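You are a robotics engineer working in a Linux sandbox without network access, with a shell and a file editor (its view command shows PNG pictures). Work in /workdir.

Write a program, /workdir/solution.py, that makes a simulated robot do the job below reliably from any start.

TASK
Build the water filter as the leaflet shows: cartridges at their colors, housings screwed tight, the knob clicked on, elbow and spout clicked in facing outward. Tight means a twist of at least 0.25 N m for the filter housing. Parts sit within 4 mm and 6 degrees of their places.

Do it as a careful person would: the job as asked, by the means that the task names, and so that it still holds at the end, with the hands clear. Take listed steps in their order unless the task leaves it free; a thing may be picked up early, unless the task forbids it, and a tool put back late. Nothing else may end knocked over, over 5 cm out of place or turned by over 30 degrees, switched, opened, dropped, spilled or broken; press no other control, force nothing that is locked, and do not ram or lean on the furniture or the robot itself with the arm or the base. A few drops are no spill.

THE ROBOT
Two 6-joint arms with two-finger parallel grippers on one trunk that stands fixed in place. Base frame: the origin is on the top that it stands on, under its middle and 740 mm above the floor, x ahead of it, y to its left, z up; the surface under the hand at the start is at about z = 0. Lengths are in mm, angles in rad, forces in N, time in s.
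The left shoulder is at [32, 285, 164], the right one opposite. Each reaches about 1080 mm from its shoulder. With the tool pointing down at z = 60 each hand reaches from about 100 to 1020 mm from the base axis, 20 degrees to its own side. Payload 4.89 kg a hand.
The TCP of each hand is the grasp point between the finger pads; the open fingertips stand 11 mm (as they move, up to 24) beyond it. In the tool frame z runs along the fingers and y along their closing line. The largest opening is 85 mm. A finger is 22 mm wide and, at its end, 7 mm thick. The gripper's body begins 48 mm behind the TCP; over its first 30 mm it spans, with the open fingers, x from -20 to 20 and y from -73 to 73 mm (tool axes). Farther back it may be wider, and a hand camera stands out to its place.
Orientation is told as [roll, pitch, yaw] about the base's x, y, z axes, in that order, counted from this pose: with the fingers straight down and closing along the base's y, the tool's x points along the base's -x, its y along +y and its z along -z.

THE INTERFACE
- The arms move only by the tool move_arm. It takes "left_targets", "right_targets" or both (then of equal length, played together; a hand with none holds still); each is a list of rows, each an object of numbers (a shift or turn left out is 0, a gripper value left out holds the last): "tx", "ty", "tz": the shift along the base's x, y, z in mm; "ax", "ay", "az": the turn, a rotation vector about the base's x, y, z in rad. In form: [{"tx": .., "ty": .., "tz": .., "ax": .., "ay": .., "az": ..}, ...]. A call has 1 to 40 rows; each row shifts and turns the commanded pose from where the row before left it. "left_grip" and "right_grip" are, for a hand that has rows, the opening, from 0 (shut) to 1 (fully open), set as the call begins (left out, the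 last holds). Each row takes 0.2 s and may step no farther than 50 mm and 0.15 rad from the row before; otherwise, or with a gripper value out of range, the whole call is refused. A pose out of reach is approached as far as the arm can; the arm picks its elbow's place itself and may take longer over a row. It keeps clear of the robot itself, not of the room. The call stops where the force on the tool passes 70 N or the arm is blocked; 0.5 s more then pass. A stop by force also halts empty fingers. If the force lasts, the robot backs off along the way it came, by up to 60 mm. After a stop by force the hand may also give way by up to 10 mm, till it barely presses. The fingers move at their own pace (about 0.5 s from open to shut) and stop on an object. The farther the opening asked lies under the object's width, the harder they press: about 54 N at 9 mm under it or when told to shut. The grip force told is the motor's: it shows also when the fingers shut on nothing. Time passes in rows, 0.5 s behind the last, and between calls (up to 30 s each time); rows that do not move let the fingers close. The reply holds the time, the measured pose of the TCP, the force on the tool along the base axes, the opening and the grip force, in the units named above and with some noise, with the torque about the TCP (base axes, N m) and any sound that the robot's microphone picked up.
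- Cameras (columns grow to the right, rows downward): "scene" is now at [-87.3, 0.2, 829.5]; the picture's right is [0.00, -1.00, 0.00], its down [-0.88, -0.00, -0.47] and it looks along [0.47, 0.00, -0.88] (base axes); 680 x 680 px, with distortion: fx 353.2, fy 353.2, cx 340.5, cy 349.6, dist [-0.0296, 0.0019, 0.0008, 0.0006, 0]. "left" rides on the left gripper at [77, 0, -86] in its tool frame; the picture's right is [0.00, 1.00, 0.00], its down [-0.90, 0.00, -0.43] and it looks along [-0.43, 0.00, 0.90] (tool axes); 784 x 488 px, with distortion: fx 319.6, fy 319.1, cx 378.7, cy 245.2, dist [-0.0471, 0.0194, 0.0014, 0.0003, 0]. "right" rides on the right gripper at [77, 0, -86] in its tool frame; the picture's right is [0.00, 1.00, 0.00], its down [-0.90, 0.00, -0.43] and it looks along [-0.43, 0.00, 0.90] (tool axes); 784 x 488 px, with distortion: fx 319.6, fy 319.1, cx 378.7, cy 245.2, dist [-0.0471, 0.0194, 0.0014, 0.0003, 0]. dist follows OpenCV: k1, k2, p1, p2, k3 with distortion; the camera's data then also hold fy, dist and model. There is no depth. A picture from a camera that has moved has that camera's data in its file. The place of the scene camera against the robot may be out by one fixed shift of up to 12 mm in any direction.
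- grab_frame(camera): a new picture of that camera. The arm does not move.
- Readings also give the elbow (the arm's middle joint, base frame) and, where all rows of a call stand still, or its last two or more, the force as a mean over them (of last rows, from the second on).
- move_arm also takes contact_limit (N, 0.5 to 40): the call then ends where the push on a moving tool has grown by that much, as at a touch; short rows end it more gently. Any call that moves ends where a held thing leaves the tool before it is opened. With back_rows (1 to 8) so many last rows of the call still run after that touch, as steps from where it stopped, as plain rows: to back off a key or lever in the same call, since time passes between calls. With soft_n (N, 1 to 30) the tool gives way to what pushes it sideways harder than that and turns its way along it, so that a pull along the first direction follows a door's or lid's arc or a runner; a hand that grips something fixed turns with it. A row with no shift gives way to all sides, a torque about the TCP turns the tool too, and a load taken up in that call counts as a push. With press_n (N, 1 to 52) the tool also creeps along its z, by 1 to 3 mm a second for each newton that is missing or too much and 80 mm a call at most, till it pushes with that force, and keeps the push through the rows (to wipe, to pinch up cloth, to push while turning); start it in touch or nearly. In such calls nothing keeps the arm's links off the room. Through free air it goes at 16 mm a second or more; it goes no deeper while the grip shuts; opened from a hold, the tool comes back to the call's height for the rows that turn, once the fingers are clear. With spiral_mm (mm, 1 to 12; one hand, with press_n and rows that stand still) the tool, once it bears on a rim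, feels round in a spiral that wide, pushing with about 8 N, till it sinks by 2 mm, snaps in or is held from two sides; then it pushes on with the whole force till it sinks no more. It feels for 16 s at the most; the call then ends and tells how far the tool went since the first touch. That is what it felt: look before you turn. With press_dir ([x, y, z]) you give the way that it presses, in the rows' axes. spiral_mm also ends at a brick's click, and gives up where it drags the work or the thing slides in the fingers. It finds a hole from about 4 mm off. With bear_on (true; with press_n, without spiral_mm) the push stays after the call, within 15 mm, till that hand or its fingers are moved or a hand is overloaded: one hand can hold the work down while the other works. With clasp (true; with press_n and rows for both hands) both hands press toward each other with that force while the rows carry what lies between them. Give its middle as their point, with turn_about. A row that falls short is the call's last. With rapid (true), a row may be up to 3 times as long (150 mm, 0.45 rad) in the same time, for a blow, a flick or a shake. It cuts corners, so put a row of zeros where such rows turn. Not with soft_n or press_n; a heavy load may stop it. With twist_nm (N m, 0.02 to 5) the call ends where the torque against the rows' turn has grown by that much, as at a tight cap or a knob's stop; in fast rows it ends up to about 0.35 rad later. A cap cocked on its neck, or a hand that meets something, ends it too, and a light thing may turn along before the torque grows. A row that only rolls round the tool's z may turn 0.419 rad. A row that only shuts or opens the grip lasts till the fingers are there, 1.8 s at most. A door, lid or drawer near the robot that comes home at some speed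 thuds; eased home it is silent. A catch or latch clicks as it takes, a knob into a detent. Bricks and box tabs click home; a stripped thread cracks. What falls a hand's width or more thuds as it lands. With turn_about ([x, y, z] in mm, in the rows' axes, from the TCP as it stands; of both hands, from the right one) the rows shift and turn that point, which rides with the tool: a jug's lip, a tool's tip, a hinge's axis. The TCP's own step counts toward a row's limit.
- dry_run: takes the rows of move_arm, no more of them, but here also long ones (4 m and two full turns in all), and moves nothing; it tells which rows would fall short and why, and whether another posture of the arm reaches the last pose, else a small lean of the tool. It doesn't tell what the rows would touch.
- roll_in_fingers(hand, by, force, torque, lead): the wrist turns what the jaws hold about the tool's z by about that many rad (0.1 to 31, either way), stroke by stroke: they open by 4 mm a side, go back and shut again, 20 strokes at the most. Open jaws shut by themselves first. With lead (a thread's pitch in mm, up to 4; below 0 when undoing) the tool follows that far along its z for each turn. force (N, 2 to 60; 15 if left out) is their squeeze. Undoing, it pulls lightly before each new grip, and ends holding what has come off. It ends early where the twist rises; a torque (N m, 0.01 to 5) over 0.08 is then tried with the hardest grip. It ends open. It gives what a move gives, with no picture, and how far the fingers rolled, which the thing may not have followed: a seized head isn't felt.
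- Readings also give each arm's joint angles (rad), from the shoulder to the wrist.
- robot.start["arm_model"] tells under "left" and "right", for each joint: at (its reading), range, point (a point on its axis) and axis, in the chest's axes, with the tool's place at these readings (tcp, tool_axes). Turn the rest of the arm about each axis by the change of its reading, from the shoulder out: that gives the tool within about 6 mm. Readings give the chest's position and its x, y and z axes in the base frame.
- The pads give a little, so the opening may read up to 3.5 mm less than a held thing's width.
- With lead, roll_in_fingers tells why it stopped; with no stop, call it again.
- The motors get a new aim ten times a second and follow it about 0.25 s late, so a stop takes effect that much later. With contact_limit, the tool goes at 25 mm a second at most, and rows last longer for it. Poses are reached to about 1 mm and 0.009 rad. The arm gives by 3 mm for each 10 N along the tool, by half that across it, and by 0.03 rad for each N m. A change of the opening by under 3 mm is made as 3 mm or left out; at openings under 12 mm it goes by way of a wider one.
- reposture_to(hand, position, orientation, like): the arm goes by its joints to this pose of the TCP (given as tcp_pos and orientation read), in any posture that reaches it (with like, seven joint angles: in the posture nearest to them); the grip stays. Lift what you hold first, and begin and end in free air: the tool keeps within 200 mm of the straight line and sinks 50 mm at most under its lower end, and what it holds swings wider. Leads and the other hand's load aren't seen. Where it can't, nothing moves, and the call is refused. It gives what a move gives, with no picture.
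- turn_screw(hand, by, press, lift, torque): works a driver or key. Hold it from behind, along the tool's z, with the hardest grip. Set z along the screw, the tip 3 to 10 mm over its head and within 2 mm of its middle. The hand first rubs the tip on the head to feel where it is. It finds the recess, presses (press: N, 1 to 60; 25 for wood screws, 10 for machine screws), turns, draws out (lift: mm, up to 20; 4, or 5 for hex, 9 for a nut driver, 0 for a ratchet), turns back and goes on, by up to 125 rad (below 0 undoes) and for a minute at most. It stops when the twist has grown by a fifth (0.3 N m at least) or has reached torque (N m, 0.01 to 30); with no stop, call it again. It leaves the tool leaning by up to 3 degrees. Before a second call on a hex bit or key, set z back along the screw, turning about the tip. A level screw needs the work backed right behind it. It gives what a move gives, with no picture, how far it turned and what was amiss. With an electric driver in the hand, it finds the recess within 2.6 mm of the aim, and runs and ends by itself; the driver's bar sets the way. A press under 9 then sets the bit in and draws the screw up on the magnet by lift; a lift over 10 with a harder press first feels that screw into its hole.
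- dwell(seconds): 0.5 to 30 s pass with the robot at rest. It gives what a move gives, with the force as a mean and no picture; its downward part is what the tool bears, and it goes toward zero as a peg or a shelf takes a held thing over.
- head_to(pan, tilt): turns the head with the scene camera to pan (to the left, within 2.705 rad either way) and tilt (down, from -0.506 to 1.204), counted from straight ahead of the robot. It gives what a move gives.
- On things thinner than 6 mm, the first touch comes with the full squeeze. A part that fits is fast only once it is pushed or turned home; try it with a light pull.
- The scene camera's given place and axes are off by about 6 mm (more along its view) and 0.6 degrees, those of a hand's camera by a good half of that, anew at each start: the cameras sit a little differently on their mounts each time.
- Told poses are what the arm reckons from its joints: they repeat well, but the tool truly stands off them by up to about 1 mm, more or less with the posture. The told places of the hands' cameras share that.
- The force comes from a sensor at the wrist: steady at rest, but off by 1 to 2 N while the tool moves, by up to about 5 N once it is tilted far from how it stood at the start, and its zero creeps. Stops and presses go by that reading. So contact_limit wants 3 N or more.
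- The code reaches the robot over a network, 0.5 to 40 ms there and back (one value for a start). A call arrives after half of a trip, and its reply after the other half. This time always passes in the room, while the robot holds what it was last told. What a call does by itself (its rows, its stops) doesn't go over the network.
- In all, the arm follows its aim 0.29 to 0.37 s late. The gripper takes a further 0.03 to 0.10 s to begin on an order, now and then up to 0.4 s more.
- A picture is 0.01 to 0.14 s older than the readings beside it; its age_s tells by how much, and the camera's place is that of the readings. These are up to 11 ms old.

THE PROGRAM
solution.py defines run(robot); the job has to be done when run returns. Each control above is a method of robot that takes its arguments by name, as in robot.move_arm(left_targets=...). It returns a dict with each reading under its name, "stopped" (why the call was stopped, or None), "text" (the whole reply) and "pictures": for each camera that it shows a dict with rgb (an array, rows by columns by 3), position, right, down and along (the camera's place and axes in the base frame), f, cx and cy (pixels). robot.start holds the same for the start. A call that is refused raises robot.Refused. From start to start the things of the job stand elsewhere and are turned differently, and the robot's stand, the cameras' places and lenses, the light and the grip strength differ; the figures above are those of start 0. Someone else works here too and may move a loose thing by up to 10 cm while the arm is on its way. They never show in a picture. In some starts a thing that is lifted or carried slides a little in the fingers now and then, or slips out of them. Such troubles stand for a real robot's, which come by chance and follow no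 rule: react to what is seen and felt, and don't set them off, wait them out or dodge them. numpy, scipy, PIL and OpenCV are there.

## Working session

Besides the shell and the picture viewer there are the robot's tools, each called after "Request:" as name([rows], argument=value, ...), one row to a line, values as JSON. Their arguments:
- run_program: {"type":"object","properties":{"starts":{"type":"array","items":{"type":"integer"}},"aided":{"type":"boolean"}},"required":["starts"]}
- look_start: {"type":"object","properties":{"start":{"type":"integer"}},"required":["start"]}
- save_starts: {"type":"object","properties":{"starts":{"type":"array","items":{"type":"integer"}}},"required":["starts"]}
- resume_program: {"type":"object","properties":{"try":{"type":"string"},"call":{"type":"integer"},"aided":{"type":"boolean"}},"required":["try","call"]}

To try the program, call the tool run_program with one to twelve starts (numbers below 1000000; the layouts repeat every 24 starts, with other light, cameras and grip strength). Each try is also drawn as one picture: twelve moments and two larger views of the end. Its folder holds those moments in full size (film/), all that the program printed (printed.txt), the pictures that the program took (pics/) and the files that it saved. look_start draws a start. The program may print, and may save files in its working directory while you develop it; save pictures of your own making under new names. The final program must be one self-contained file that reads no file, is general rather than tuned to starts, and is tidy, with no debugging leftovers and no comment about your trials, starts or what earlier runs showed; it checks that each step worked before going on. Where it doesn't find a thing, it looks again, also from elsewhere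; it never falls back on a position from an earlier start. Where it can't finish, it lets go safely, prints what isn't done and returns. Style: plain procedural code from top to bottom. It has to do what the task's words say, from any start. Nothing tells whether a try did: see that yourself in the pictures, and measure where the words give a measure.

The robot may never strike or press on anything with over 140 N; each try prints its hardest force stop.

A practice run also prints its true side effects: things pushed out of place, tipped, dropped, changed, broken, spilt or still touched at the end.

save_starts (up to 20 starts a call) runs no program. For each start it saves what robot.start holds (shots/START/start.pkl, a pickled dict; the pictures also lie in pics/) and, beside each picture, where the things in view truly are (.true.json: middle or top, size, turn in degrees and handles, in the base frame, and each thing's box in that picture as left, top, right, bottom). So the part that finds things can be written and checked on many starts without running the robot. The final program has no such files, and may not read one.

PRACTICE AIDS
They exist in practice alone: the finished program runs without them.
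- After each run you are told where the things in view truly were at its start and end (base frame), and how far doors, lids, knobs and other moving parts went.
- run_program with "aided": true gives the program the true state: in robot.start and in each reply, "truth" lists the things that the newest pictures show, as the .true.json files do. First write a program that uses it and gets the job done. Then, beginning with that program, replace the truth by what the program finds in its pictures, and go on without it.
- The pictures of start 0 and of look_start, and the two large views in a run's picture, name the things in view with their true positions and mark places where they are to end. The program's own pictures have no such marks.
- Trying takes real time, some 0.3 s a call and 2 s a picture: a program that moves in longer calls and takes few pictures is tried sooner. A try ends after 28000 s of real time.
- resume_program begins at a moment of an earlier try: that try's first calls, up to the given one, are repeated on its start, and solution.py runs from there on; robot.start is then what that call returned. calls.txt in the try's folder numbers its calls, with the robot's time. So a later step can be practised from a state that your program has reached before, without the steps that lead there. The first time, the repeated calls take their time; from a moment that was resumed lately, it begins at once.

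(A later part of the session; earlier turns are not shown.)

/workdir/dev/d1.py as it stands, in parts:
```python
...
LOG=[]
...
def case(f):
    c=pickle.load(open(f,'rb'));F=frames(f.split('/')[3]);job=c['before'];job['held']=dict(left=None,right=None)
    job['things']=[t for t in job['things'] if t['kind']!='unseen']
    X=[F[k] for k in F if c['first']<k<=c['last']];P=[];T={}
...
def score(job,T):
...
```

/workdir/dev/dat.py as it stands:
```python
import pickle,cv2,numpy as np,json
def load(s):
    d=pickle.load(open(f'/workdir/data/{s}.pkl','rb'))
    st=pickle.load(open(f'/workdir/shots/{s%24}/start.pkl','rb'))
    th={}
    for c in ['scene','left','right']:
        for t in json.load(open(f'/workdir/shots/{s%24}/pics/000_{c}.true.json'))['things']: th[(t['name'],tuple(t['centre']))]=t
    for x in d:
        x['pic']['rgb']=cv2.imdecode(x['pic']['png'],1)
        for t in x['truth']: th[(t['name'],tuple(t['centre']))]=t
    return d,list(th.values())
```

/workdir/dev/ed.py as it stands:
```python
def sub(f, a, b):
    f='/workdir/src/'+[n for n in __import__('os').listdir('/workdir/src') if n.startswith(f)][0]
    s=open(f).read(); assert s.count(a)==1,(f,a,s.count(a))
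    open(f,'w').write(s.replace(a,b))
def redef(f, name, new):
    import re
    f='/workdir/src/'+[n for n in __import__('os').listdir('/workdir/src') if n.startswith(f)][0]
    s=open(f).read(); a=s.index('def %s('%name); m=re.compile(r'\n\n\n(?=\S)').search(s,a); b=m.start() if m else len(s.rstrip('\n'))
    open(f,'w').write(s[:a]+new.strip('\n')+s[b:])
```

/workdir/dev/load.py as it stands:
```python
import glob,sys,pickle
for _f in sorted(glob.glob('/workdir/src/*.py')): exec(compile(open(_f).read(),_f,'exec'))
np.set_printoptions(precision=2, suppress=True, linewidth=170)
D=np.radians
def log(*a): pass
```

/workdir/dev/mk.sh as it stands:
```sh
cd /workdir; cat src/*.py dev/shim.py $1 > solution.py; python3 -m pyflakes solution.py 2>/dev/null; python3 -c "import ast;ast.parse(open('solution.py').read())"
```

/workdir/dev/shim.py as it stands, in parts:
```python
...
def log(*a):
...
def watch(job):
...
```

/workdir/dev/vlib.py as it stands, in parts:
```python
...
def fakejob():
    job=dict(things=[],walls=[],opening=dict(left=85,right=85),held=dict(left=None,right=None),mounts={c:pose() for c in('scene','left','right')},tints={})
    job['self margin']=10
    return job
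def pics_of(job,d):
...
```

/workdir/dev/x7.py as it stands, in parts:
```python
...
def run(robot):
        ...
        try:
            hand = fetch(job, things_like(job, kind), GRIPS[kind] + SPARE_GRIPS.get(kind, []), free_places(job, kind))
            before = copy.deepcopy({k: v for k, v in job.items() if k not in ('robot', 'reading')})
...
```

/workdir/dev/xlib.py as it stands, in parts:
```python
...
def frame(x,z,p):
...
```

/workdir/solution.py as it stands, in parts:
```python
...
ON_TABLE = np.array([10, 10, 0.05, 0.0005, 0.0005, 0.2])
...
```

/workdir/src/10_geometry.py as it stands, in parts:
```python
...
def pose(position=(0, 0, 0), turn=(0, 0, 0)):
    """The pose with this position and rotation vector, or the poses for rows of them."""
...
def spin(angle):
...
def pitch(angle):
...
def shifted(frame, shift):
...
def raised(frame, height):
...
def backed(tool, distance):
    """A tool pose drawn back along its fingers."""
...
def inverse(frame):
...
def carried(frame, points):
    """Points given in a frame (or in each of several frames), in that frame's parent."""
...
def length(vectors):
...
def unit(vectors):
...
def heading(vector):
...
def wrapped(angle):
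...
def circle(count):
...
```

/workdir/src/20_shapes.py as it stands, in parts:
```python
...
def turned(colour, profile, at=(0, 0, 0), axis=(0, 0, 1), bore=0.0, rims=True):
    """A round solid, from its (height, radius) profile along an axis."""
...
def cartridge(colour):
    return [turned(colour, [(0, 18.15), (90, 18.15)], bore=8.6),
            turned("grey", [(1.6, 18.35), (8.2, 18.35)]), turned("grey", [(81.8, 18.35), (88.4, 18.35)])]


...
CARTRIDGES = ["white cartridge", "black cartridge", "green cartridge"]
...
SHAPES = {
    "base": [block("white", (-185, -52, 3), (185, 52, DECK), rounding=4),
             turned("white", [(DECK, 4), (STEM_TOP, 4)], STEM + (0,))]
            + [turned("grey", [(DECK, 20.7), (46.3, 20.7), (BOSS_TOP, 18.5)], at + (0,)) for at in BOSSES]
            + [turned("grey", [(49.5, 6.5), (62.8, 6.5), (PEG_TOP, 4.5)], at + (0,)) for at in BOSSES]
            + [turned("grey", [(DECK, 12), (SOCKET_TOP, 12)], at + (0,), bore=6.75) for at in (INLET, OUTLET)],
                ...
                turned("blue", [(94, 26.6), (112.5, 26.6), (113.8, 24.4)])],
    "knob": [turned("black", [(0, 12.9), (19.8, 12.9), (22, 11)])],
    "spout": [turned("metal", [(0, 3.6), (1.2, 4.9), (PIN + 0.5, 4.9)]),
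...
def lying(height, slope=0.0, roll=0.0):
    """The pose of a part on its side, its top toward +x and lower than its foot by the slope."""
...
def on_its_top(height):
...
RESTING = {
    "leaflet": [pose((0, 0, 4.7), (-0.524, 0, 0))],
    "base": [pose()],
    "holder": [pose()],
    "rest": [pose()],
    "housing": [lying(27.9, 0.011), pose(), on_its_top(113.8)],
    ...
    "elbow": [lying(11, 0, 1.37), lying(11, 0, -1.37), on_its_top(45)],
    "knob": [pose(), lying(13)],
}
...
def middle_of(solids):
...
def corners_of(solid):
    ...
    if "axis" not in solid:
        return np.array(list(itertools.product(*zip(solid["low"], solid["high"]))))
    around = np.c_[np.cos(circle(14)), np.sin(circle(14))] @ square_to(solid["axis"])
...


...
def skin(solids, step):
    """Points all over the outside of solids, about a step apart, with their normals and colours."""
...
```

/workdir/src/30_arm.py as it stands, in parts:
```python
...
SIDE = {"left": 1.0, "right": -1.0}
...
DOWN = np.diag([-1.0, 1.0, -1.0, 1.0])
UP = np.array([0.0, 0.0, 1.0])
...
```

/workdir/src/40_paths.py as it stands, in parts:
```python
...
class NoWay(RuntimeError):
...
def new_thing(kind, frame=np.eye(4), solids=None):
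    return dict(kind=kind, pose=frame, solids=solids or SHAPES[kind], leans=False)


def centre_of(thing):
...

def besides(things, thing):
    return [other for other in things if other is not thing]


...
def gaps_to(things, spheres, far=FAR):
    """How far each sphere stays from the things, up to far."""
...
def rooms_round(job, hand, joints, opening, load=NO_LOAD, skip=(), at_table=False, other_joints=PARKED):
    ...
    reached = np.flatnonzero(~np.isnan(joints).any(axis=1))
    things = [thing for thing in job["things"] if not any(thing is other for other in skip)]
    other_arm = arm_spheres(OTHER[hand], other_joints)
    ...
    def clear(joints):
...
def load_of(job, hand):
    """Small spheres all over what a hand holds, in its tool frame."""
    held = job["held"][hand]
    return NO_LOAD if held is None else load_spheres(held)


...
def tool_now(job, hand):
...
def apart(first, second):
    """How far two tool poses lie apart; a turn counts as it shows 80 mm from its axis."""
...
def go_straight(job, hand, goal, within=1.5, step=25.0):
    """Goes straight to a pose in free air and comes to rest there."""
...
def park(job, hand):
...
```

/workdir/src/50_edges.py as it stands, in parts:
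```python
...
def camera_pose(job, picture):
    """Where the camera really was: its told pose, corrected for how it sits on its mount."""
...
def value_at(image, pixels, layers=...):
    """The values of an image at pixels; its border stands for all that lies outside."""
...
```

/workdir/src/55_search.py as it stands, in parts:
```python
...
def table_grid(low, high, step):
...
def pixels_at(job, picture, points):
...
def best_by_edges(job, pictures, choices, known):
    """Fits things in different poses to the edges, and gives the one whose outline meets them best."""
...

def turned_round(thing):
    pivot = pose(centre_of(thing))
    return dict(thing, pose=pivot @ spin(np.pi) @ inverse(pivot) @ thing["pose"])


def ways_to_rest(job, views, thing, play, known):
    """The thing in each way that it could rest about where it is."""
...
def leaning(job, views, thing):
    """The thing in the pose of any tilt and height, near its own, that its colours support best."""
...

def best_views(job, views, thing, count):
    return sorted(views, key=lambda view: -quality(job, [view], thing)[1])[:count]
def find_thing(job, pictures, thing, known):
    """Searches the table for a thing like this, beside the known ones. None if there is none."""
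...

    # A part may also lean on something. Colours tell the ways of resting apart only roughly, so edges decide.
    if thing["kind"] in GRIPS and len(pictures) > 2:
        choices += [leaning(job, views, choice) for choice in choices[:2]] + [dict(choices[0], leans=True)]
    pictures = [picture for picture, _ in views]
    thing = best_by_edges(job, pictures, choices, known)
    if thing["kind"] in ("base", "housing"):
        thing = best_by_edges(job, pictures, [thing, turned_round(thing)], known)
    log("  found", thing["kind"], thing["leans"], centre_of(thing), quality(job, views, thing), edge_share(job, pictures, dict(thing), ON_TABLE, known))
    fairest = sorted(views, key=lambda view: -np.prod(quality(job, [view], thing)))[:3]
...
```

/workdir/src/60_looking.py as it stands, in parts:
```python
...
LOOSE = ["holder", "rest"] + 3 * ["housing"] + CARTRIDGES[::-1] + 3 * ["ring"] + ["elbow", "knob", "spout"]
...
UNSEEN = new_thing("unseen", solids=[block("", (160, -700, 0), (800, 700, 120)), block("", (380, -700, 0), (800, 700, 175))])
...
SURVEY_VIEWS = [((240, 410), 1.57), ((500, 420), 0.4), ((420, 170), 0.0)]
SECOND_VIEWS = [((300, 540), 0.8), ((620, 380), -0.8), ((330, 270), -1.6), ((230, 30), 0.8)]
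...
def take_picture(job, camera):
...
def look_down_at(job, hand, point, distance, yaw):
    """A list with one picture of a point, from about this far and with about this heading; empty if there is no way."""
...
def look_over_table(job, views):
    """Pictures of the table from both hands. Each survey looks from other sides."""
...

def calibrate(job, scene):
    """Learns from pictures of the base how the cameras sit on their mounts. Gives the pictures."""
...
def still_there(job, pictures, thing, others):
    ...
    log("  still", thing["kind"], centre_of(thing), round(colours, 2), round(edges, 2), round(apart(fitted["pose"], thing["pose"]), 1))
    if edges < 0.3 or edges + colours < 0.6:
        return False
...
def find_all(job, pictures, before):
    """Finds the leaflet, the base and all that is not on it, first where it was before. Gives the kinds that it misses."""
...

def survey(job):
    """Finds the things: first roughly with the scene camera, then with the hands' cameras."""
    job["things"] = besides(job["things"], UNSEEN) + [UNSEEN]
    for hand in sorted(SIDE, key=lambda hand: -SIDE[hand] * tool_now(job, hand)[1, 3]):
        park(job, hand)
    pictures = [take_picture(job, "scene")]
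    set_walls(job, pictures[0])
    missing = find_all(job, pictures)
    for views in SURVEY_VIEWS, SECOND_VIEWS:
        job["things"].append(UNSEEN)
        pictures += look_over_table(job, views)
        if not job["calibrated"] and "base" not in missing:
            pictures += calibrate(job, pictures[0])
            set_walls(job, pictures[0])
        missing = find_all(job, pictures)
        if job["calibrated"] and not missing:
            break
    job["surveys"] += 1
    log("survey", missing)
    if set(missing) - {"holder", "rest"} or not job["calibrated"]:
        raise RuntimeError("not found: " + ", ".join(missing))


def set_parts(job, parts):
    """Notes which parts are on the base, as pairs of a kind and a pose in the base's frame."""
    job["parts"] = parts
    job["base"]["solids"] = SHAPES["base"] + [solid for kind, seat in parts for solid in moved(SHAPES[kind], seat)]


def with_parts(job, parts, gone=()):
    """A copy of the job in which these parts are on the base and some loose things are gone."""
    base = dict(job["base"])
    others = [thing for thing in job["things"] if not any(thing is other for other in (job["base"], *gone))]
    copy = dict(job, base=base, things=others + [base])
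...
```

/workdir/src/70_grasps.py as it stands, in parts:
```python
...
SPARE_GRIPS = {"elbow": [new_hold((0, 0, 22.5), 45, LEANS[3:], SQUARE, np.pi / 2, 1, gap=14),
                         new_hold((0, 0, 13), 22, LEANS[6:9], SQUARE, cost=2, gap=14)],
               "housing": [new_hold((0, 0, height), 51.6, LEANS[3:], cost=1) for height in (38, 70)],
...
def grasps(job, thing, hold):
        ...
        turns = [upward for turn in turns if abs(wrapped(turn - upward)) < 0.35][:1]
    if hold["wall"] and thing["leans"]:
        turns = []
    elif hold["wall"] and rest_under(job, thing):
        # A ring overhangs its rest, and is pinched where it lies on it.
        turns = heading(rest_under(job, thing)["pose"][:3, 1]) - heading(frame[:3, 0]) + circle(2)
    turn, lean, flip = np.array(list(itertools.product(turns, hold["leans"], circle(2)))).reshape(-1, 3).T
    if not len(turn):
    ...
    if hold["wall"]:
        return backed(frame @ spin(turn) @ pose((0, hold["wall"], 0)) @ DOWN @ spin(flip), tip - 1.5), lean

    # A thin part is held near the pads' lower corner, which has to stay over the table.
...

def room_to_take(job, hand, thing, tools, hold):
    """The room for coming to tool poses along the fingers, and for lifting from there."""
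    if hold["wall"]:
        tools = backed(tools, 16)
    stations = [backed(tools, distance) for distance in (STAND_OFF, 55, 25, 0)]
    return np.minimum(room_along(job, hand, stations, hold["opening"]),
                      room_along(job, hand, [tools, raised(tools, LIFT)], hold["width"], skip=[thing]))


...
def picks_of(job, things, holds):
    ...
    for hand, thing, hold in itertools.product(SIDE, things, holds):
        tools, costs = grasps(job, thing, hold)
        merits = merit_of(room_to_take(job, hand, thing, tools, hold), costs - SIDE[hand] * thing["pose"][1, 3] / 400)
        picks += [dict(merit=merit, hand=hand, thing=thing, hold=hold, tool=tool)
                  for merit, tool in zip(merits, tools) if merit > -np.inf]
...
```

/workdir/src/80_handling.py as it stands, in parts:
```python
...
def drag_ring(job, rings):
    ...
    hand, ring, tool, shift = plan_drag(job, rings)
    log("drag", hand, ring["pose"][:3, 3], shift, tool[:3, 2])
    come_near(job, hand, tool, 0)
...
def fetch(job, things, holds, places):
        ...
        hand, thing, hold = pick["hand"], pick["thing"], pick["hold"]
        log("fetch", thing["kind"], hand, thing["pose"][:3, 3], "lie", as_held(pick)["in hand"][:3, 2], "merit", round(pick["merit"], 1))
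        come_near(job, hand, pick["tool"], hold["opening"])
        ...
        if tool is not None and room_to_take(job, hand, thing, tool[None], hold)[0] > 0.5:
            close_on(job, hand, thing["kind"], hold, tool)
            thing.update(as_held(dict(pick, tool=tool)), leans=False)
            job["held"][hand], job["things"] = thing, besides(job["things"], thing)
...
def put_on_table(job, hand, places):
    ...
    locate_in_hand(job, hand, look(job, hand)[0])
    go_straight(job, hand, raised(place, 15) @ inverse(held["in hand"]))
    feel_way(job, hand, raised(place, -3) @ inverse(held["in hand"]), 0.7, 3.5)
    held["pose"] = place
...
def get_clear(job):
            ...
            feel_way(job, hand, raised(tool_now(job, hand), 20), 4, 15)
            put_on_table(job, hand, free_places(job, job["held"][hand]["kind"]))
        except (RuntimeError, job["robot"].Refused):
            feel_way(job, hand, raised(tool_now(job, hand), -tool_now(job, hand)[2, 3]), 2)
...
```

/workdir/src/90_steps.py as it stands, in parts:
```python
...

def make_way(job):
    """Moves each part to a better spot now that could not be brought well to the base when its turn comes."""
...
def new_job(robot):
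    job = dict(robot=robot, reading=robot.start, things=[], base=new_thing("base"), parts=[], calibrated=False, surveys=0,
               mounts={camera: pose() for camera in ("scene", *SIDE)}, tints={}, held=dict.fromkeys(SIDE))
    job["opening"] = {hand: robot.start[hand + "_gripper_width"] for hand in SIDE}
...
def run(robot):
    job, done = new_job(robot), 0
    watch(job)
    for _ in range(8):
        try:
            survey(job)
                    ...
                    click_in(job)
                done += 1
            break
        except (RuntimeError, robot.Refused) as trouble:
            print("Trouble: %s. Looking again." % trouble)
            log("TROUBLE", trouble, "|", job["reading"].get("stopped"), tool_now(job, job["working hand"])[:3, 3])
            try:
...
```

View /workdir/view/a.png

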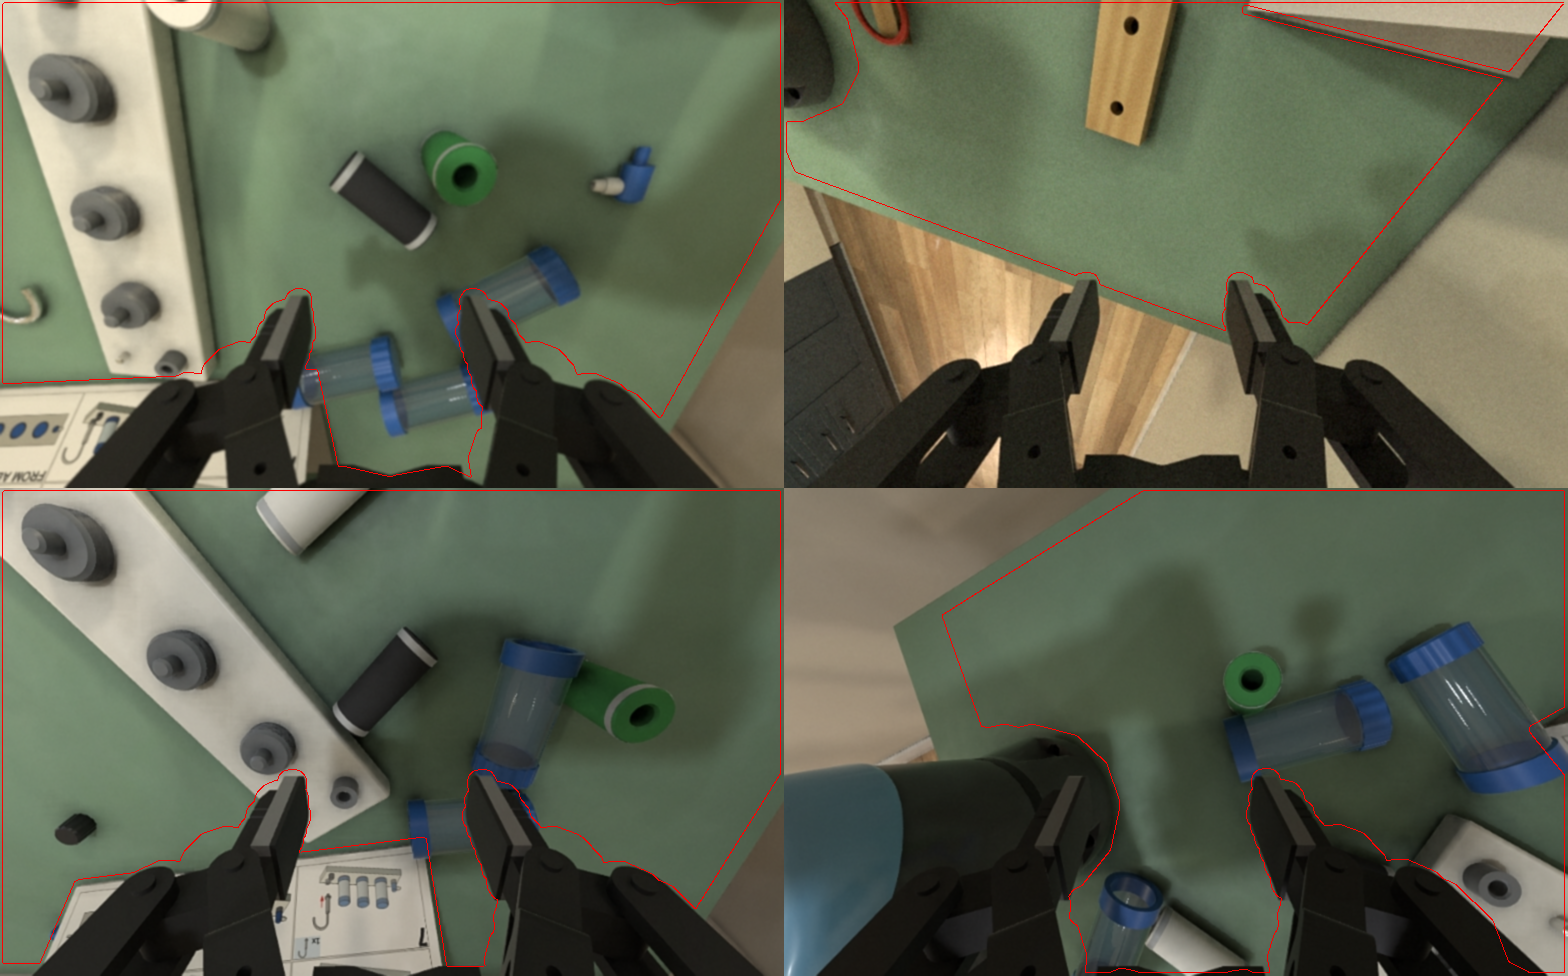

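```bash
cd /workdir && cat > /tmp/e2.py <<'EOF'
exec(open('/workdir/dev/ed.py').read())
sub('20','''return np.array(list(itertools.product(*zip(solid["low"], solid["high"]))))''','''return np.array(list(itertools.product(*np.linspace(solid["low"], solid["high"], 8).T)))''')
sub('20','''turned("grey", [(1.6, 18.35), (8.2, 18.35)]), turned("grey", [(81.8''','''turned("paper", [(1.6, 18.35), (8.2, 18.35)]), turned("paper", [(81.8''')
sub('20','''(19.8, 12.9), (22, 11)])],''','''(19.8, 12.9), (22, 11)]), turned("black", [(-0.1, 4.3), (0.4, 4.3)])],''')
sub('20','''"knob": [pose(), lying(13)],''','''"knob": [pose(), lying(13), on_its_top(22)],''')
sub('55','''    if thing["kind"] in ("base", "housing"):''','''    if thing["kind"] in ("base", "housing", "knob"):''')
sub('60','if edges < 0.3 or edges + colours < 0.6:','if edges < 0.2 or edges + max(colours, 0) < 0.55:')
EOF
python3 /tmp/e2.py; sed -i "s/job\['held'\]=dict(left=None,right=None)/job['held']=dict(left=None,right=None);[t.update(solids=SHAPES[t['kind']]) for t in job['things'] if t['kind'] in LOOSE]/" dev/d1.py; OMP_NUM_THREADS=1 timeout 575 python3 dev/d1.py 0 1 3 5 7 9 14 18 22 24 26 27 28 29 30 31 13 10 21
```

```text
 0 48/case77 knob 8s |  knob e2 tilt1/0 L ||  knob e1 tilt3/0 L
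 1 48/case199 green 11s |  knob e3 tilt180/88 ||  
 3 48/case269 white 6s |  ring e6 tilt0/0; green e6 tilt90/90 ||  ring e6 tilt0/0; green e7 tilt90/90
 5 50/case127 green 14s |  ring e2 tilt1/0 L ||  ring e2 tilt1/0 L
 7 50/case325 knob 14s |  ring e1 tilt1/0 L ||  ring e1 tilt3/0 L; housi e3 tilt91/91
 9 51/case147 knob 12s |  ring e27 tilt0/66 ||  ring e27 tilt0/66
14 57/case234 knob 14s |  ring e1 tilt1/0 L; knob e1 tilt180/0 ||  ring e1 tilt1/0 L; knob e1 tilt180/0
18 58/case175 knob 8s |  ring e4 tilt11/0 L ||  ring e4 tilt11/0 L; knob e1 tilt180/0
22 60/case139 black 13s |  black e7 tilt90/90 ||  black e6 tilt90/90
24 62/case78 black 7s |  housi e11 tilt91/91 ||  housi e3 tilt91/91
26 62/case185 white 6s |  white e2 tilt64/66 L; ring e0 tilt23/23 L; black e7 tilt90/90 ||  white e0 tilt65/66 L; ring e0 tilt23/23 L; black e7 tilt90/90
27 62/case222 knob 7s |  white e16 tilt90/66; ring e1 tilt23/23 L; black e8 tilt90/90 ||  white e16 tilt90/66; ring e1 tilt23/23 L; black e9 tilt90/90; rest e3 tilt0/0
28 65/case135 knob 7s |   ||  
29 65/case172 housi 10s |  knob e1 tilt0/180 ||  knob e1 tilt0/180
30 65/case206 black 6s |  knob e1 tilt0/180 ||  knob e1 tilt0/180
31 65/case242 ring 8s |  ring e13 tilt0/0; knob e1 tilt0/180 ||  knob e1 tilt0/180
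13 57/case180 white 19s |  ring e1 tilt1/0 L ||  ring e2 tilt2/0 L
10 51/case233 black 14s |  ring e26 tilt81/66 L ||  ring e27 tilt0/66
21 60/case77 white 7s |   ||  
```

```bash
cd /workdir && cat > /tmp/e3.py <<'EOF'
exec(open('/workdir/dev/ed.py').read())
sub('20','''(19.8, 12.9), (22, 11)]), turned("black", [(-0.1, 4.3), (0.4, 4.3)])],''','''(19.8, 12.9), (22, 11)])],''')
sub('20','''"knob": [pose(), lying(13), on_its_top(22)],''','''"knob": [pose(), lying(13)],''')
sub('40','solids=solids or SHAPES[kind], leans=False)','solids=solids or SHAPES[kind], leans=False, handled=False)')
sub('40','''def besides(''','''def among(thing, things):
    return any(thing is other for other in things)


def besides(''')
sub('40','if not any(thing is other for other in skip)]','if not among(thing, skip)]')
sub('60','if not any(thing is other for other in (job["base"], *gone))]','if not among(thing, (job["base"], *gone))]')
redef('55','turned_round','''def end_for_end(thing):
    middle = pose(middle_of(thing["solids"]))
    return dict(thing, pose=thing["pose"] @ middle @ pitch(np.pi) @ inverse(middle))


def knob_by_its_hole(job, pictures, knob):
    """The knob with its foot at the end that shows a dark hole."""
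    spots, votes = np.c_[np.cos(circle(8)), np.sin(circle(8)), np.zeros(8)], []
    for choice in knob, end_for_end(knob):
        votes.append(0.0)
        for picture in pictures:
            eye = (inverse(choice["pose"]) @ camera_pose(job, picture))[:3, 3]
            inner, outer = (pixels_at(job, picture, carried(choice["pose"], radius * spots)) for radius in (1.5, 7.5))
            if unit(eye)[2] < -0.3 and value_at(picture["free"], outer).all():
                contrast = np.log(np.median(value_at(picture["smooth"], outer)) / (value_at(picture["smooth"], inner).mean() + 1))
                log("   hole", len(votes), round(unit(eye)[2], 2), round(length(eye)), round(contrast, 2))
                votes[-1] -= (contrast - 0.2) * unit(eye)[2] / length(eye) ** 2
    return end_for_end(knob) if votes[1] > votes[0] else knob


def best_of_look_alikes(job, pictures, thing, known):
    """Tells a thing's pose from those that look much the same: the other way round, or off by a cartridge's band."""
    choices = [thing]
    if thing["kind"] == "knob":
        return knob_by_its_hole(job, pictures, thing)
    if thing["kind"] == "base":
        choices.append(dict(thing, pose=thing["pose"] @ spin(np.pi)))
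    elif thing["kind"] == "housing":
        choices.append(end_for_end(thing))
    elif thing["kind"] in CARTRIDGES and abs(thing["pose"][2, 2]) < 0.7:
        choices += [dict(thing, pose=backed(thing["pose"], shift)) for shift in (-6.5, 6.5)]
    return best_by_edges(job, pictures, choices, known)
''')
sub('55','''    thing = best_by_edges(job, pictures, choices, known)
    if thing["kind"] in ("base", "housing", "knob"):
        thing = best_by_edges(job, pictures, [thing, turned_round(thing)], known)
''','''    thing = best_of_look_alikes(job, pictures, best_by_edges(job, pictures, choices, known), known)
''')
EOF
python3 /tmp/e3.py; grep -n "turned_round" src/*.py
```

```text
src/60_looking.py:198:                best = best_by_edges(job, pictures, [best, turned_round(best)], others)
```

```bash
cd /workdir && cat > /tmp/e4.py <<'EOF'
exec(open('/workdir/dev/ed.py').read())
sub('55','''def end_for_end(thing):''','''def turned_round(thing):
    pivot = pose(centre_of(thing))
    return dict(thing, pose=pivot @ spin(np.pi) @ inverse(pivot) @ thing["pose"])


def end_for_end(thing):''')
sub('55','''    if thing["kind"] == "base":
        choices.append(dict(thing, pose=thing["pose"] @ spin(np.pi)))
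    elif thing["kind"] == "housing":
        choices.append(end_for_end(thing))
''','''    if thing["kind"] in ("base", "housing"):
        choices.append(end_for_end(thing) if thing["leans"] else turned_round(thing))
''')
sub('55','''    return best_by_edges(job, pictures, choices, known)


def ways''','''    return best_by_edges(job, pictures, choices, known) if choices[1:] else thing


def ways''')
sub('60','''            if thing["kind"] == "housing":
                best = best_by_edges(job, pictures, [best, turned_round(best)], others)
            thing.update(best)
''','''            thing.update(best_of_look_alikes(job, pictures, best, others))
''')
sub('60','''def calibrate(''','''def look_closely(job, thing):
    """Pictures of a thing from three sides."""
    middle = centre_of(thing)
    return [picture for yaw in wrapped(circle(3) + 0.8 * job["surveys"])
            for picture in look_down_at(job, "left" if middle[1] > 0 else "right", middle, 170, yaw)]


def calibrate(''')
redef('60','survey','''def survey(job):
    """Finds the things: roughly with the scene camera, then with the hands' cameras, and closely what lies anew."""
    before = [thing for thing in job["things"] if job["calibrated"] and thing["kind"] in ["leaflet", "base"] + LOOSE
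              and not thing["handled"]]
    job["things"] = besides(job["things"], UNSEEN) + [UNSEEN]
    for hand in sorted(SIDE, key=lambda hand: -SIDE[hand] * tool_now(job, hand)[1, 3]):
        park(job, hand)
    pictures = [take_picture(job, "scene")]
    set_walls(job, pictures[0])
    missing = find_all(job, pictures, before)
    for views in SURVEY_VIEWS, SECOND_VIEWS:
        job["things"].append(UNSEEN)
        pictures += look_over_table(job, views)
        if not job["calibrated"] and "base" not in missing:
            pictures += calibrate(job, pictures[0])
            set_walls(job, pictures[0])
            before = [job["base"]]
        missing = find_all(job, pictures, before)
        strays = [thing for thing in job["things"] if thing["kind"] in GRIPS and not among(thing, before)
                  and (job["surveys"] or thing["leans"])]
        if strays:
            job["things"].append(UNSEEN)
            pictures += [picture for thing in strays[:4] for picture in look_closely(job, thing)]
            missing = find_all(job, pictures, before)
        if job["calibrated"] and not missing:
            break
    job["surveys"] += 1
    log("survey", missing, [(t["kind"], centre_of(t).round(), t["pose"][2, 2].round(2), t["leans"]) for t in strays])
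    if set(missing) - {"holder", "rest"} or not job["calibrated"]:
        raise RuntimeError("not found: " + ", ".join(missing))
''')
# grasps
sub('70','''new_hold((0, 0, 13), 22, LEANS[6:9], SQUARE, cost=2, gap=14)],''','''new_hold((0, 0, 13), 22, LEANS[6:9], cost=2, gap=14)],
               "ring": [new_hold((0, 0, 2.5), 6, (-0.4, 0, 0.4, 0.8, 1.2), cost=1, gap=14, wall=RING_WALL + 0.5)],''')
sub('70','''    if hold["wall"] and thing["leans"]:
        turns = []
    elif hold["wall"] and rest_under(job, thing):
        # A ring overhangs its rest, and is pinched where it lies on it.
        turns = heading(rest_under(job, thing)["pose"][:3, 1]) - heading(frame[:3, 0]) + circle(2)
''','''    if hold["wall"] and rest_under(job, thing):
        # A ring overhangs its rest, and is pinched where it lies on it.
        turns = heading(rest_under(job, thing)["pose"][:3, 0]) - heading(frame[:3, 0]) + circle(2)
''')
sub('70','''        return backed(frame @ spin(turn) @ pose((0, hold["wall"], 0)) @ DOWN @ spin(flip), tip - 1.5), lean
''','''        tools = frame @ spin(turn) @ pose((hold["wall"], 0, 0)) @ pitch(lean) @ DOWN @ spin(flip + np.pi / 2)
        steep = tools[:, 2, 2] < -0.85
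        return backed(tools[steep], tip - 1.5), 20 * (1 + tools[steep, 2, 2])
''')
redef('70','room_to_take','''def room_to_take(job, hand, thing, tools, hold):
    """The room for coming to tool poses along the fingers, and for lifting from there."""
    # The fingertips feel the last of their way round a ring's wall.
    tools = backed(tools, 0 if not hold["wall"] else 6 if thing["leans"] else 16)
    stations = [backed(tools, distance) for distance in (STAND_OFF, 55, 25, 0)]
    return np.minimum(room_along(job, hand, stations, hold["opening"], skip=[thing] if hold["wall"] else []),
                      room_along(job, hand, [tools, raised(tools, LIFT)], hold["width"], skip=[thing]))
''')
sub('70','''        tools, costs = grasps(job, thing, hold)
        merits''','''        tools, costs = grasps(job, thing, hold)
        costs += [5 * sum(apart(tool, miss) < 12 for miss in job["misses"]) for tool in tools]
        merits''')
redef('70','free_places','''def free_places(job, kind, now=None):
    """Poses in which a part could rest on clear spots of the table, or at a pinch be set down as it is now."""
    spots = table_grid((200, -440), (560, 441), 20).reshape(-1, 3)
    clearance = gaps_to(job["things"], np.insert(spots + 15 * UP, 3, 0, axis=1), far=130.0)
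    merits, poses, costs = clearance - 0.08 * length(spots - (380, 0, 0)), [], []
    ways = [(way, 0.0) for way in (RESTING[kind][-1:] if kind == "ring" else RESTING[kind][:2])]
    if now is not None:
        ways.append((raised(now, -carried(now, skin(SHAPES[kind], 4)[0])[:, 2].min()), 8.0))
    for _ in range(3):
        spot = spots[np.argmax(merits)]
        merits[length(spots - spot) < 150] = -np.inf
        for way, cost in ways:
            centred = shifted(way, carried(way, middle_of(SHAPES[kind]))[0] * (-1, -1, 0))
            poses += list(pose(spot) @ spin(circle(8)) @ centred)
            costs += [cost] * 8
    return dict(poses=np.array(poses), costs=np.array(costs), rise=20.0)
''')
sub('80','''            close_on(job, hand, thing["kind"], hold, tool)
''','''            job["misses"].append(tool)
            close_on(job, hand, thing["kind"], hold, tool)
            job["misses"].pop()
''')
sub('80','''        log("fetch",''','''        thing["handled"] = True
        log("fetch",''')
sub('80','''    log("drag",''','''    ring["handled"] = True
    log("drag",''')
sub('80','''    go_straight(job, hand, raised(place, 15) @ inverse(held["in hand"]))
''','''    feel_way(job, hand, raised(place, 12) @ inverse(held["in hand"]), 4)
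''')
sub('80','''            put_on_table(job, hand, free_places(job, job["held"][hand]["kind"]))
''','''            held = job["held"][hand]
            put_on_table(job, hand, free_places(job, held["kind"], tool_now(job, hand) @ held["in hand"]))
''')
sub('90','''def make_way(job):''','''def clear_up(job):
    """Puts the parts that lean or lie on something else on clear spots, the highest first, and looks again."""
    leaners = sorted((thing for thing in job["things"] if thing["leans"]), key=lambda thing: -centre_of(thing)[2])
    for thing in leaners:
        kind = thing["kind"]
        holds, places = GRIPS[kind] + SPARE_GRIPS.get(kind, []), free_places(job, kind, thing["pose"])
        if kind == "ring" or plan_move(job, picks_of(job, [thing], holds), places)[0]:
            log("clear up", kind)
            put_on_table(job, fetch(job, [thing], holds, places), places)
    if any(thing["handled"] for thing in leaners):
        survey(job)


def make_way(job):''')
sub('90','''surveys=0,
               mounts''','''surveys=0,
               misses=[], mounts''')
sub('90','''            survey(job)
            make_way(job)
''','''            survey(job)
            clear_up(job)
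            make_way(job)
''')
sub('90','''    job, done = new_job(robot), 0
    watch(job)
    for _ in range(8):
''','''    job, done, troubles = new_job(robot), 0, []
    watch(job)
    while STEPS[done:] and troubles.count(done) < 6 and len(troubles) < 12:
''')
sub('90','''                done += 1
            break
''','''                done += 1
''')
sub('90','''            print("Trouble: %s. Looking again." % trouble)
''','''            troubles.append(done)
            print("Trouble: %s. Looking again." % trouble)
''')
EOF
python3 /tmp/e4.py; sed -i "s/    job\['self margin'\]=10/    job['self margin']=10;job['misses']=[];job['parts']=[]/" dev/vlib.py; sed -i "s/job\['things'\]=\[t for t in job\['things'\] if t\['kind'\]!='unseen'\]/job['things']=[t for t in job['things'] if t['kind']!='unseen'];job['misses']=[];[t.setdefault('handled',False) for t in job['things']]/" dev/d1.py; OMP_NUM_THREADS=1 timeout 575 python3 dev/d1.py 0 1 3 7 9 14 18 22 26 27 28 29 30 31 ; for i in 0 7 9 14 18 27 28 29; do echo $i $(grep hole view/d$i.txt | cut -c8- | tr '\n' '|'); done
```

```text
 0 48/case77 knob 7s |  knob e2 tilt2/0 L ||  knob e1 tilt1/0 L
 1 48/case199 green 11s |   ||  
 3 48/case269 white 6s |  ring e6 tilt0/0; green e6 tilt90/90 ||  ring e6 tilt0/0; green e7 tilt90/90
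 7 50/case325 knob 13s |  ring e1 tilt1/0 L ||  ring e1 tilt3/0 L; housi e3 tilt91/91
 9 51/case147 knob 11s |  ring e27 tilt0/66 ||  ring e27 tilt0/66
14 57/case234 knob 13s |  ring e1 tilt1/0 L ||  ring e1 tilt1/0 L
18 58/case175 knob 7s |  ring e4 tilt11/0 L ||  ring e4 tilt11/0 L
22 60/case139 black 15s |   ||  
26 62/case185 white 7s |  white e1 tilt65/66 L; ring e0 tilt23/23 L; black e7 tilt90/90 ||  white e0 tilt65/66 L; ring e0 tilt23/23 L; black e7 tilt90/90
27 62/case222 knob 6s |  white e16 tilt90/66; ring e1 tilt23/23 L; black e8 tilt90/90; knob e4 tilt122/88 L ||  white e16 tilt90/66; ring e1 tilt23/23 L; black e9 tilt90/90; knob e1 tilt85/88 L; rest e3 tilt0/0
28 65/case135 knob 7s |   ||  
29 65/case172 housi 10s |  knob e1 tilt0/180 ||  knob e1 tilt0/180
30 65/case206 black 6s |  knob e1 tilt0/180 ||  knob e1 tilt0/180
31 65/case242 ring 8s |  ring e13 tilt0/0; knob e1 tilt0/180 ||  knob e1 tilt0/180
0 2 -0.73 346 -0.0| 2 -0.75 356 0.01| 2 -0.91 849 -0.06| 2 -0.75 346 -0.01| 2 -0.74 356 -0.0| 2 -0.96 257 -0.01| 2 -0.95 257 -0.02| 2 -0.95 258 -0.03|
7 1 -0.53 389 -0.01| 1 -0.51 418 -0.06| 2 -0.51 432 0.35| 1 -0.44 268 -0.04| 1 -0.52 389 0.0| 1 -0.5 418 -0.05| 2 -0.5 432 0.58|
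9 1 -0.78 475 -0.1| 1 -0.59 406 0.05| 1 -0.77 470 -0.01| 1 -0.61 308 -0.05|
14 2 -0.87 333 -0.02| 2 -0.96 304 -0.02| 2 -0.71 409 0.0| 2 -0.84 958 -0.01| 2 -0.84 254 -0.01| 2 -0.87 333 -0.02| 2 -0.97 311 -0.03| 2 -0.96 304 -0.01| 2 -0.97 311 -0.02|
18 2 -0.75 386 -0.02| 2 -0.64 453 -0.05| 2 -0.59 461 -0.01| 2 -0.94 309 -0.02| 2 -0.86 961 0.08| 2 -0.75 386 -0.02| 2 -0.64 453 -0.06| 2 -0.59 461 -0.03| 2 -0.97 310 -0.02| 2 -0.94 309 -0.01|
27 1 -0.31 327 -0.07|
28 2 -0.83 367 2.02| 2 -0.91 328 2.58| 2 -0.77 356 2.95| 2 -0.81 987 0.34| 2 -0.83 367 2.06| 2 -0.97 318 1.17| 2 -0.91 328 2.45| 2 -0.97 317 1.34| 2 -0.77 356 2.86|
29
```

```bash
cd /workdir && cat dev/dat.py | head -30; ls data | tr '\n' ' '; cat > dev/v5.py <<'EOF'
exec(open('/workdir/dev/d1.py').read().split("def one")[0])
R=pickle.load(open('/workdir/data/found.pkl','rb'))
def one(s):
    LOG.clear();d,th=load(s);job=fakejob();job['mounts'],known,job['table']=R[s];job['base']=new_thing('base',known[1]['pose']);job['surveys']=0
    P=pics_of(job,d);t0=time.time()
    m=find_all(job,P,[job['base']]);out=score(job,th)
    for t in job['things']:
        if t['kind'] in ('spout','elbow','housing'):
            tr=min((x for x in th if KIND[x['name']]==t['kind']),key=lambda x:length(centre_of(t)-x['centre']))
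            dy=np.degrees(wrapped(heading(t['pose'][:3,0])-D(tr['yaw'])-np.pi*(t['kind']=='elbow')))
            if t['kind']!='housing' and abs(dy)>4: out+=' %s YAW%.0f'%(t['kind'],dy)
            if t['kind']=='housing' and tr['tilt'] and np.cos(heading(t['pose'][:3,2])-D(tr['yaw']))<0: out+=' FLIP'
    open('/workdir/view/f%d.txt'%s,'w').write('\n'.join(LOG)+'\n')
    return '%d %.0fs %s %s'%(s,time.time()-t0,m or '',out)
if __name__=='__main__':
    import multiprocessing as mp
    with mp.Pool(2) as pool:
        for txt in pool.imap(one,list(map(int,sys.argv[1:])) or range(24)): print(txt,flush=True)
EOF
OMP_NUM_THREADS=1 timeout 575 python3 dev/v5.py
```

```text
import pickle,cv2,numpy as np,json
def load(s):
    d=pickle.load(open(f'/workdir/data/{s}.pkl','rb'))
    st=pickle.load(open(f'/workdir/shots/{s%24}/start.pkl','rb'))
    th={}
    for c in ['scene','left','right']:
        for t in json.load(open(f'/workdir/shots/{s%24}/pics/000_{c}.true.json'))['things']: th[(t['name'],tuple(t['centre']))]=t
    for x in d:
        x['pic']['rgb']=cv2.imdecode(x['pic']['png'],1)
        for t in x['truth']: th[(t['name'],tuple(t['centre']))]=t
    return d,list(th.values())
0.pkl 1.pkl 10.pkl 11.pkl 12.pkl 13.pkl 14.pkl 15.pkl 16.pkl 17.pkl 18.pkl 19.pkl 2.pkl 20.pkl 21.pkl 22.pkl 23.pkl 3.pkl 4.pkl 5.pkl 6.pkl 7.pkl 8.pkl 9.pkl coarse.pkl colours.pkl found.pkl free.pkl mounts.pkl 0 61s  
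1 61s  
2 64s  
3 64s  
4 63s  
5 63s  
6 64s  rest e5 tilt0/0
7 62s  rest e4 tilt0/0
8 63s  
9 62s  ring e3 tilt0/0; ring e4 tilt0/0; ring e4 tilt5/0 L; green e3 tilt0/0; rest e4 tilt0/0
10 65s  
11 66s  
12 65s  ring e3 tilt0/0; ring e5 tilt0/0; ring e5 tilt0/0; knob e3 tilt0/0; black e6 tilt0/0; rest e5 tilt0/0
13 61s  spout e2 tilt95/95 L
14 63s  
15 62s  rest e7 tilt0/0
```

```bash
cd /workdir && cat > /tmp/e5.py <<'EOF'
exec(open('/workdir/dev/ed.py').read())
sub('55','''    # A part may also lean on something. Colours tell the ways of resting apart only roughly, so edges decide.
    if thing["kind"] in GRIPS and len(pictures) > 2:
        choices += [leaning(job, views, choice) for choice in choices[:2]] + [dict(choices[0], leans=True)]
    pictures = [picture for picture, _ in views]
    thing = best_of_look_alikes(job, pictures, best_by_edges(job, pictures, choices, known), known)
''','''    # Colours tell the ways of resting apart only roughly, so edges decide. A part may also lean on something.
    pictures = [picture for picture, _ in views]
    thing = best_by_edges(job, pictures, choices, known)
    if thing["kind"] in GRIPS and len(pictures) > 2:
        choices = [thing, dict(thing, leans=True)] + [leaning(job, views, choice) for choice in choices[:2]]
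        best = best_by_edges(job, pictures, choices, known)
        if np.abs(heights_of(best) - heights_of(thing)).max() > 3.5:
            thing = best
    thing = best_of_look_alikes(job, pictures, thing, known)
''')
sub('55','''def best_views(''','''def heights_of(thing):
    """The least, the mean and the greatest height of a thing's skin."""
    heights = carried(thing["pose"], skin(thing["solids"], 4)[0])[:, 2]
    return np.array([heights.min(), heights.mean(), heights.max()])


def best_views(''')
sub('70','''-carried(now, skin(SHAPES[kind], 4)[0])[:, 2].min())''','''-heights_of(new_thing(kind, now))[0])''')
EOF
python3 /tmp/e5.py; sed -e "s#/workdir/src/#/workdir/src_bak_045/#" dev/load.py > /tmp/load_old.py; (sed -e "s#exec(open('/workdir/dev/d1.py').read().split(\"def one\")\[0\])#exec(open('/workdir/dev/d1.py').read().split('def one')[0]);centre_of_=centre_of;exec(open('/tmp/load_old.py').read())#" -e "s/find_all(job,P,\[job\['base'\]\])/find_all(job,P)/" dev/v5.py > /tmp/v5old.py; OMP_NUM_THREADS=1 python3 /tmp/v5old.py 12 15); OMP_NUM_THREADS=1 timeout 480 python3 dev/v5.py 9 13 16 17 18 19 20 21 22 23
```

```text
12 60s  ring e3 tilt0/0; ring e5 tilt0/0; ring e5 tilt0/0; knob e3 tilt0/0; black e4 tilt0/0; rest e5 tilt0/0
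15 58s  rest e7 tilt0/0
9 65s  ring e3 tilt0/0; ring e4 tilt0/0; ring e6 tilt0/0; green e3 tilt0/0; rest e4 tilt0/0
13 65s  spout e2 tilt95/95 L
16 64s  
17 66s  
18 65s  rest e4 tilt0/0
19 66s  
20 66s  rest e7 tilt0/0
21 65s  rest e5 tilt0/0
22 67s  housi e4 tilt91/91; knob e3 tilt0/0; spout e3 tilt95/95
23 65s  
```

```bash
cd /workdir && cat > /tmp/v.py <<'EOF'
exec(open('/workdir/dev/v5.py').read().split("def one(s)")[0])
s=13;d,th=load(s);job=fakejob();job['mounts'],known,job['table']=R[s];P=pics_of(job,d)
K=[t for t in known if t['kind']!='spout']
_b=best_by_edges
def best_by_edges(job,pictures,choices,known):
    r=_b(job,pictures,choices,known)
    for c in choices: print(c is r,c['leans'],centre_of(c),heights_of(c),c['pose'][2,:3],np.round(edge_share(job,pictures,dict(c),ON_TABLE,known),2))
    print();return r
t=find_thing(job,P,new_thing('spout'),K);print([x for x in th if 'spout' in x['name']])
EOF
python3 /tmp/v.py
```

```text
Traceback (most recent call last):
  File "/tmp/v.py", line 9, in <module>
    t=find_thing(job,P,new_thing('spout'),K);print([x for x in th if 'spout' in x['name']])
  File "/workdir/src/55_search.py", line 300, in find_thing
    thing = dict(thing, pose=best_pose(job, views, thing, likely_poses(job, views, thing, known), play))
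                                                          ~~~~~~~~~~~~^^^^^^^^^^^^^^^^^^^^^^^^^^
  File "/workdir/src/55_search.py", line 204, in likely_poses
    spots = on_deck_or_table(np.insert(random.uniform(*job["table"], (count, 2)), 2, 0, axis=1), known)
  File "/workdir/src/55_search.py", line 195, in on_deck_or_table
    return spots + np.outer(gaps_to(bases, np.insert(spots + 15 * UP, 3, 0, axis=1)) < 0, DECK * UP)
                            ~~~~~~~^^^^^^^^^^^^^^^^^^^^^^^^^^^^^^^^^^^^^^^^^^^^^^^^^
  File "/workdir/src/40_paths.py", line 44, in gaps_to
    distance = distance_to(thing["solids"], carried(inverse(thing["pose"]), flat[near, :3]), hollow=True)
  File "/workdir/src/20_shapes.py", line 111, in distance_to
    beyond = np.maximum(solid["low"] - points, points - solid["high"]) + solid["rounding"]
                                                                         ~~~~~^^^^^^^^^^^^
KeyError: 'rounding'
```

```bash
cd /workdir && sed -i "s/^K=.*/K=[new_thing(t['kind'],t['pose']) for t in known if t['kind']!='spout']/" /tmp/v.py && python3 /tmp/v.py
```

```text
True False [ 476.52 -437.03    9.94] [-0.89  9.2  27.26] [ 0.07  0.99 -0.08] 0.48

False False [ 476.51 -436.98    9.94] [-0.89  9.2  27.26] [ 0.07  0.99 -0.08] 0.48
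False True [ 477.09 -436.69   14.61] [-1.1  10.85 26.66] [ 0.24  0.97 -0.08] 0.47
True True [ 478.03 -436.     17.64] [-1.04 11.8  31.95] [ 0.36  0.93 -0.08] 0.54

[{'name': 'filter spout', 'centre': [478.0, -435.0, 19.0], 'size': [84.0, 28.0, 161.0], 'yaw': -163.0, 'tilt': 95, 'foot_top_z': [-16.0, 54.0]}, {'name': 'spout holder', 'centre': [447.0, -445.0, 11.0], 'size': [110.0, 52.0, 22.0], 'yaw': -90.0, 'tilt': 0, 'foot_top_z': [0.0, 22.0]}]
```

```bash
cd /workdir && sh dev/mk.sh
```

```text
(no output)
```

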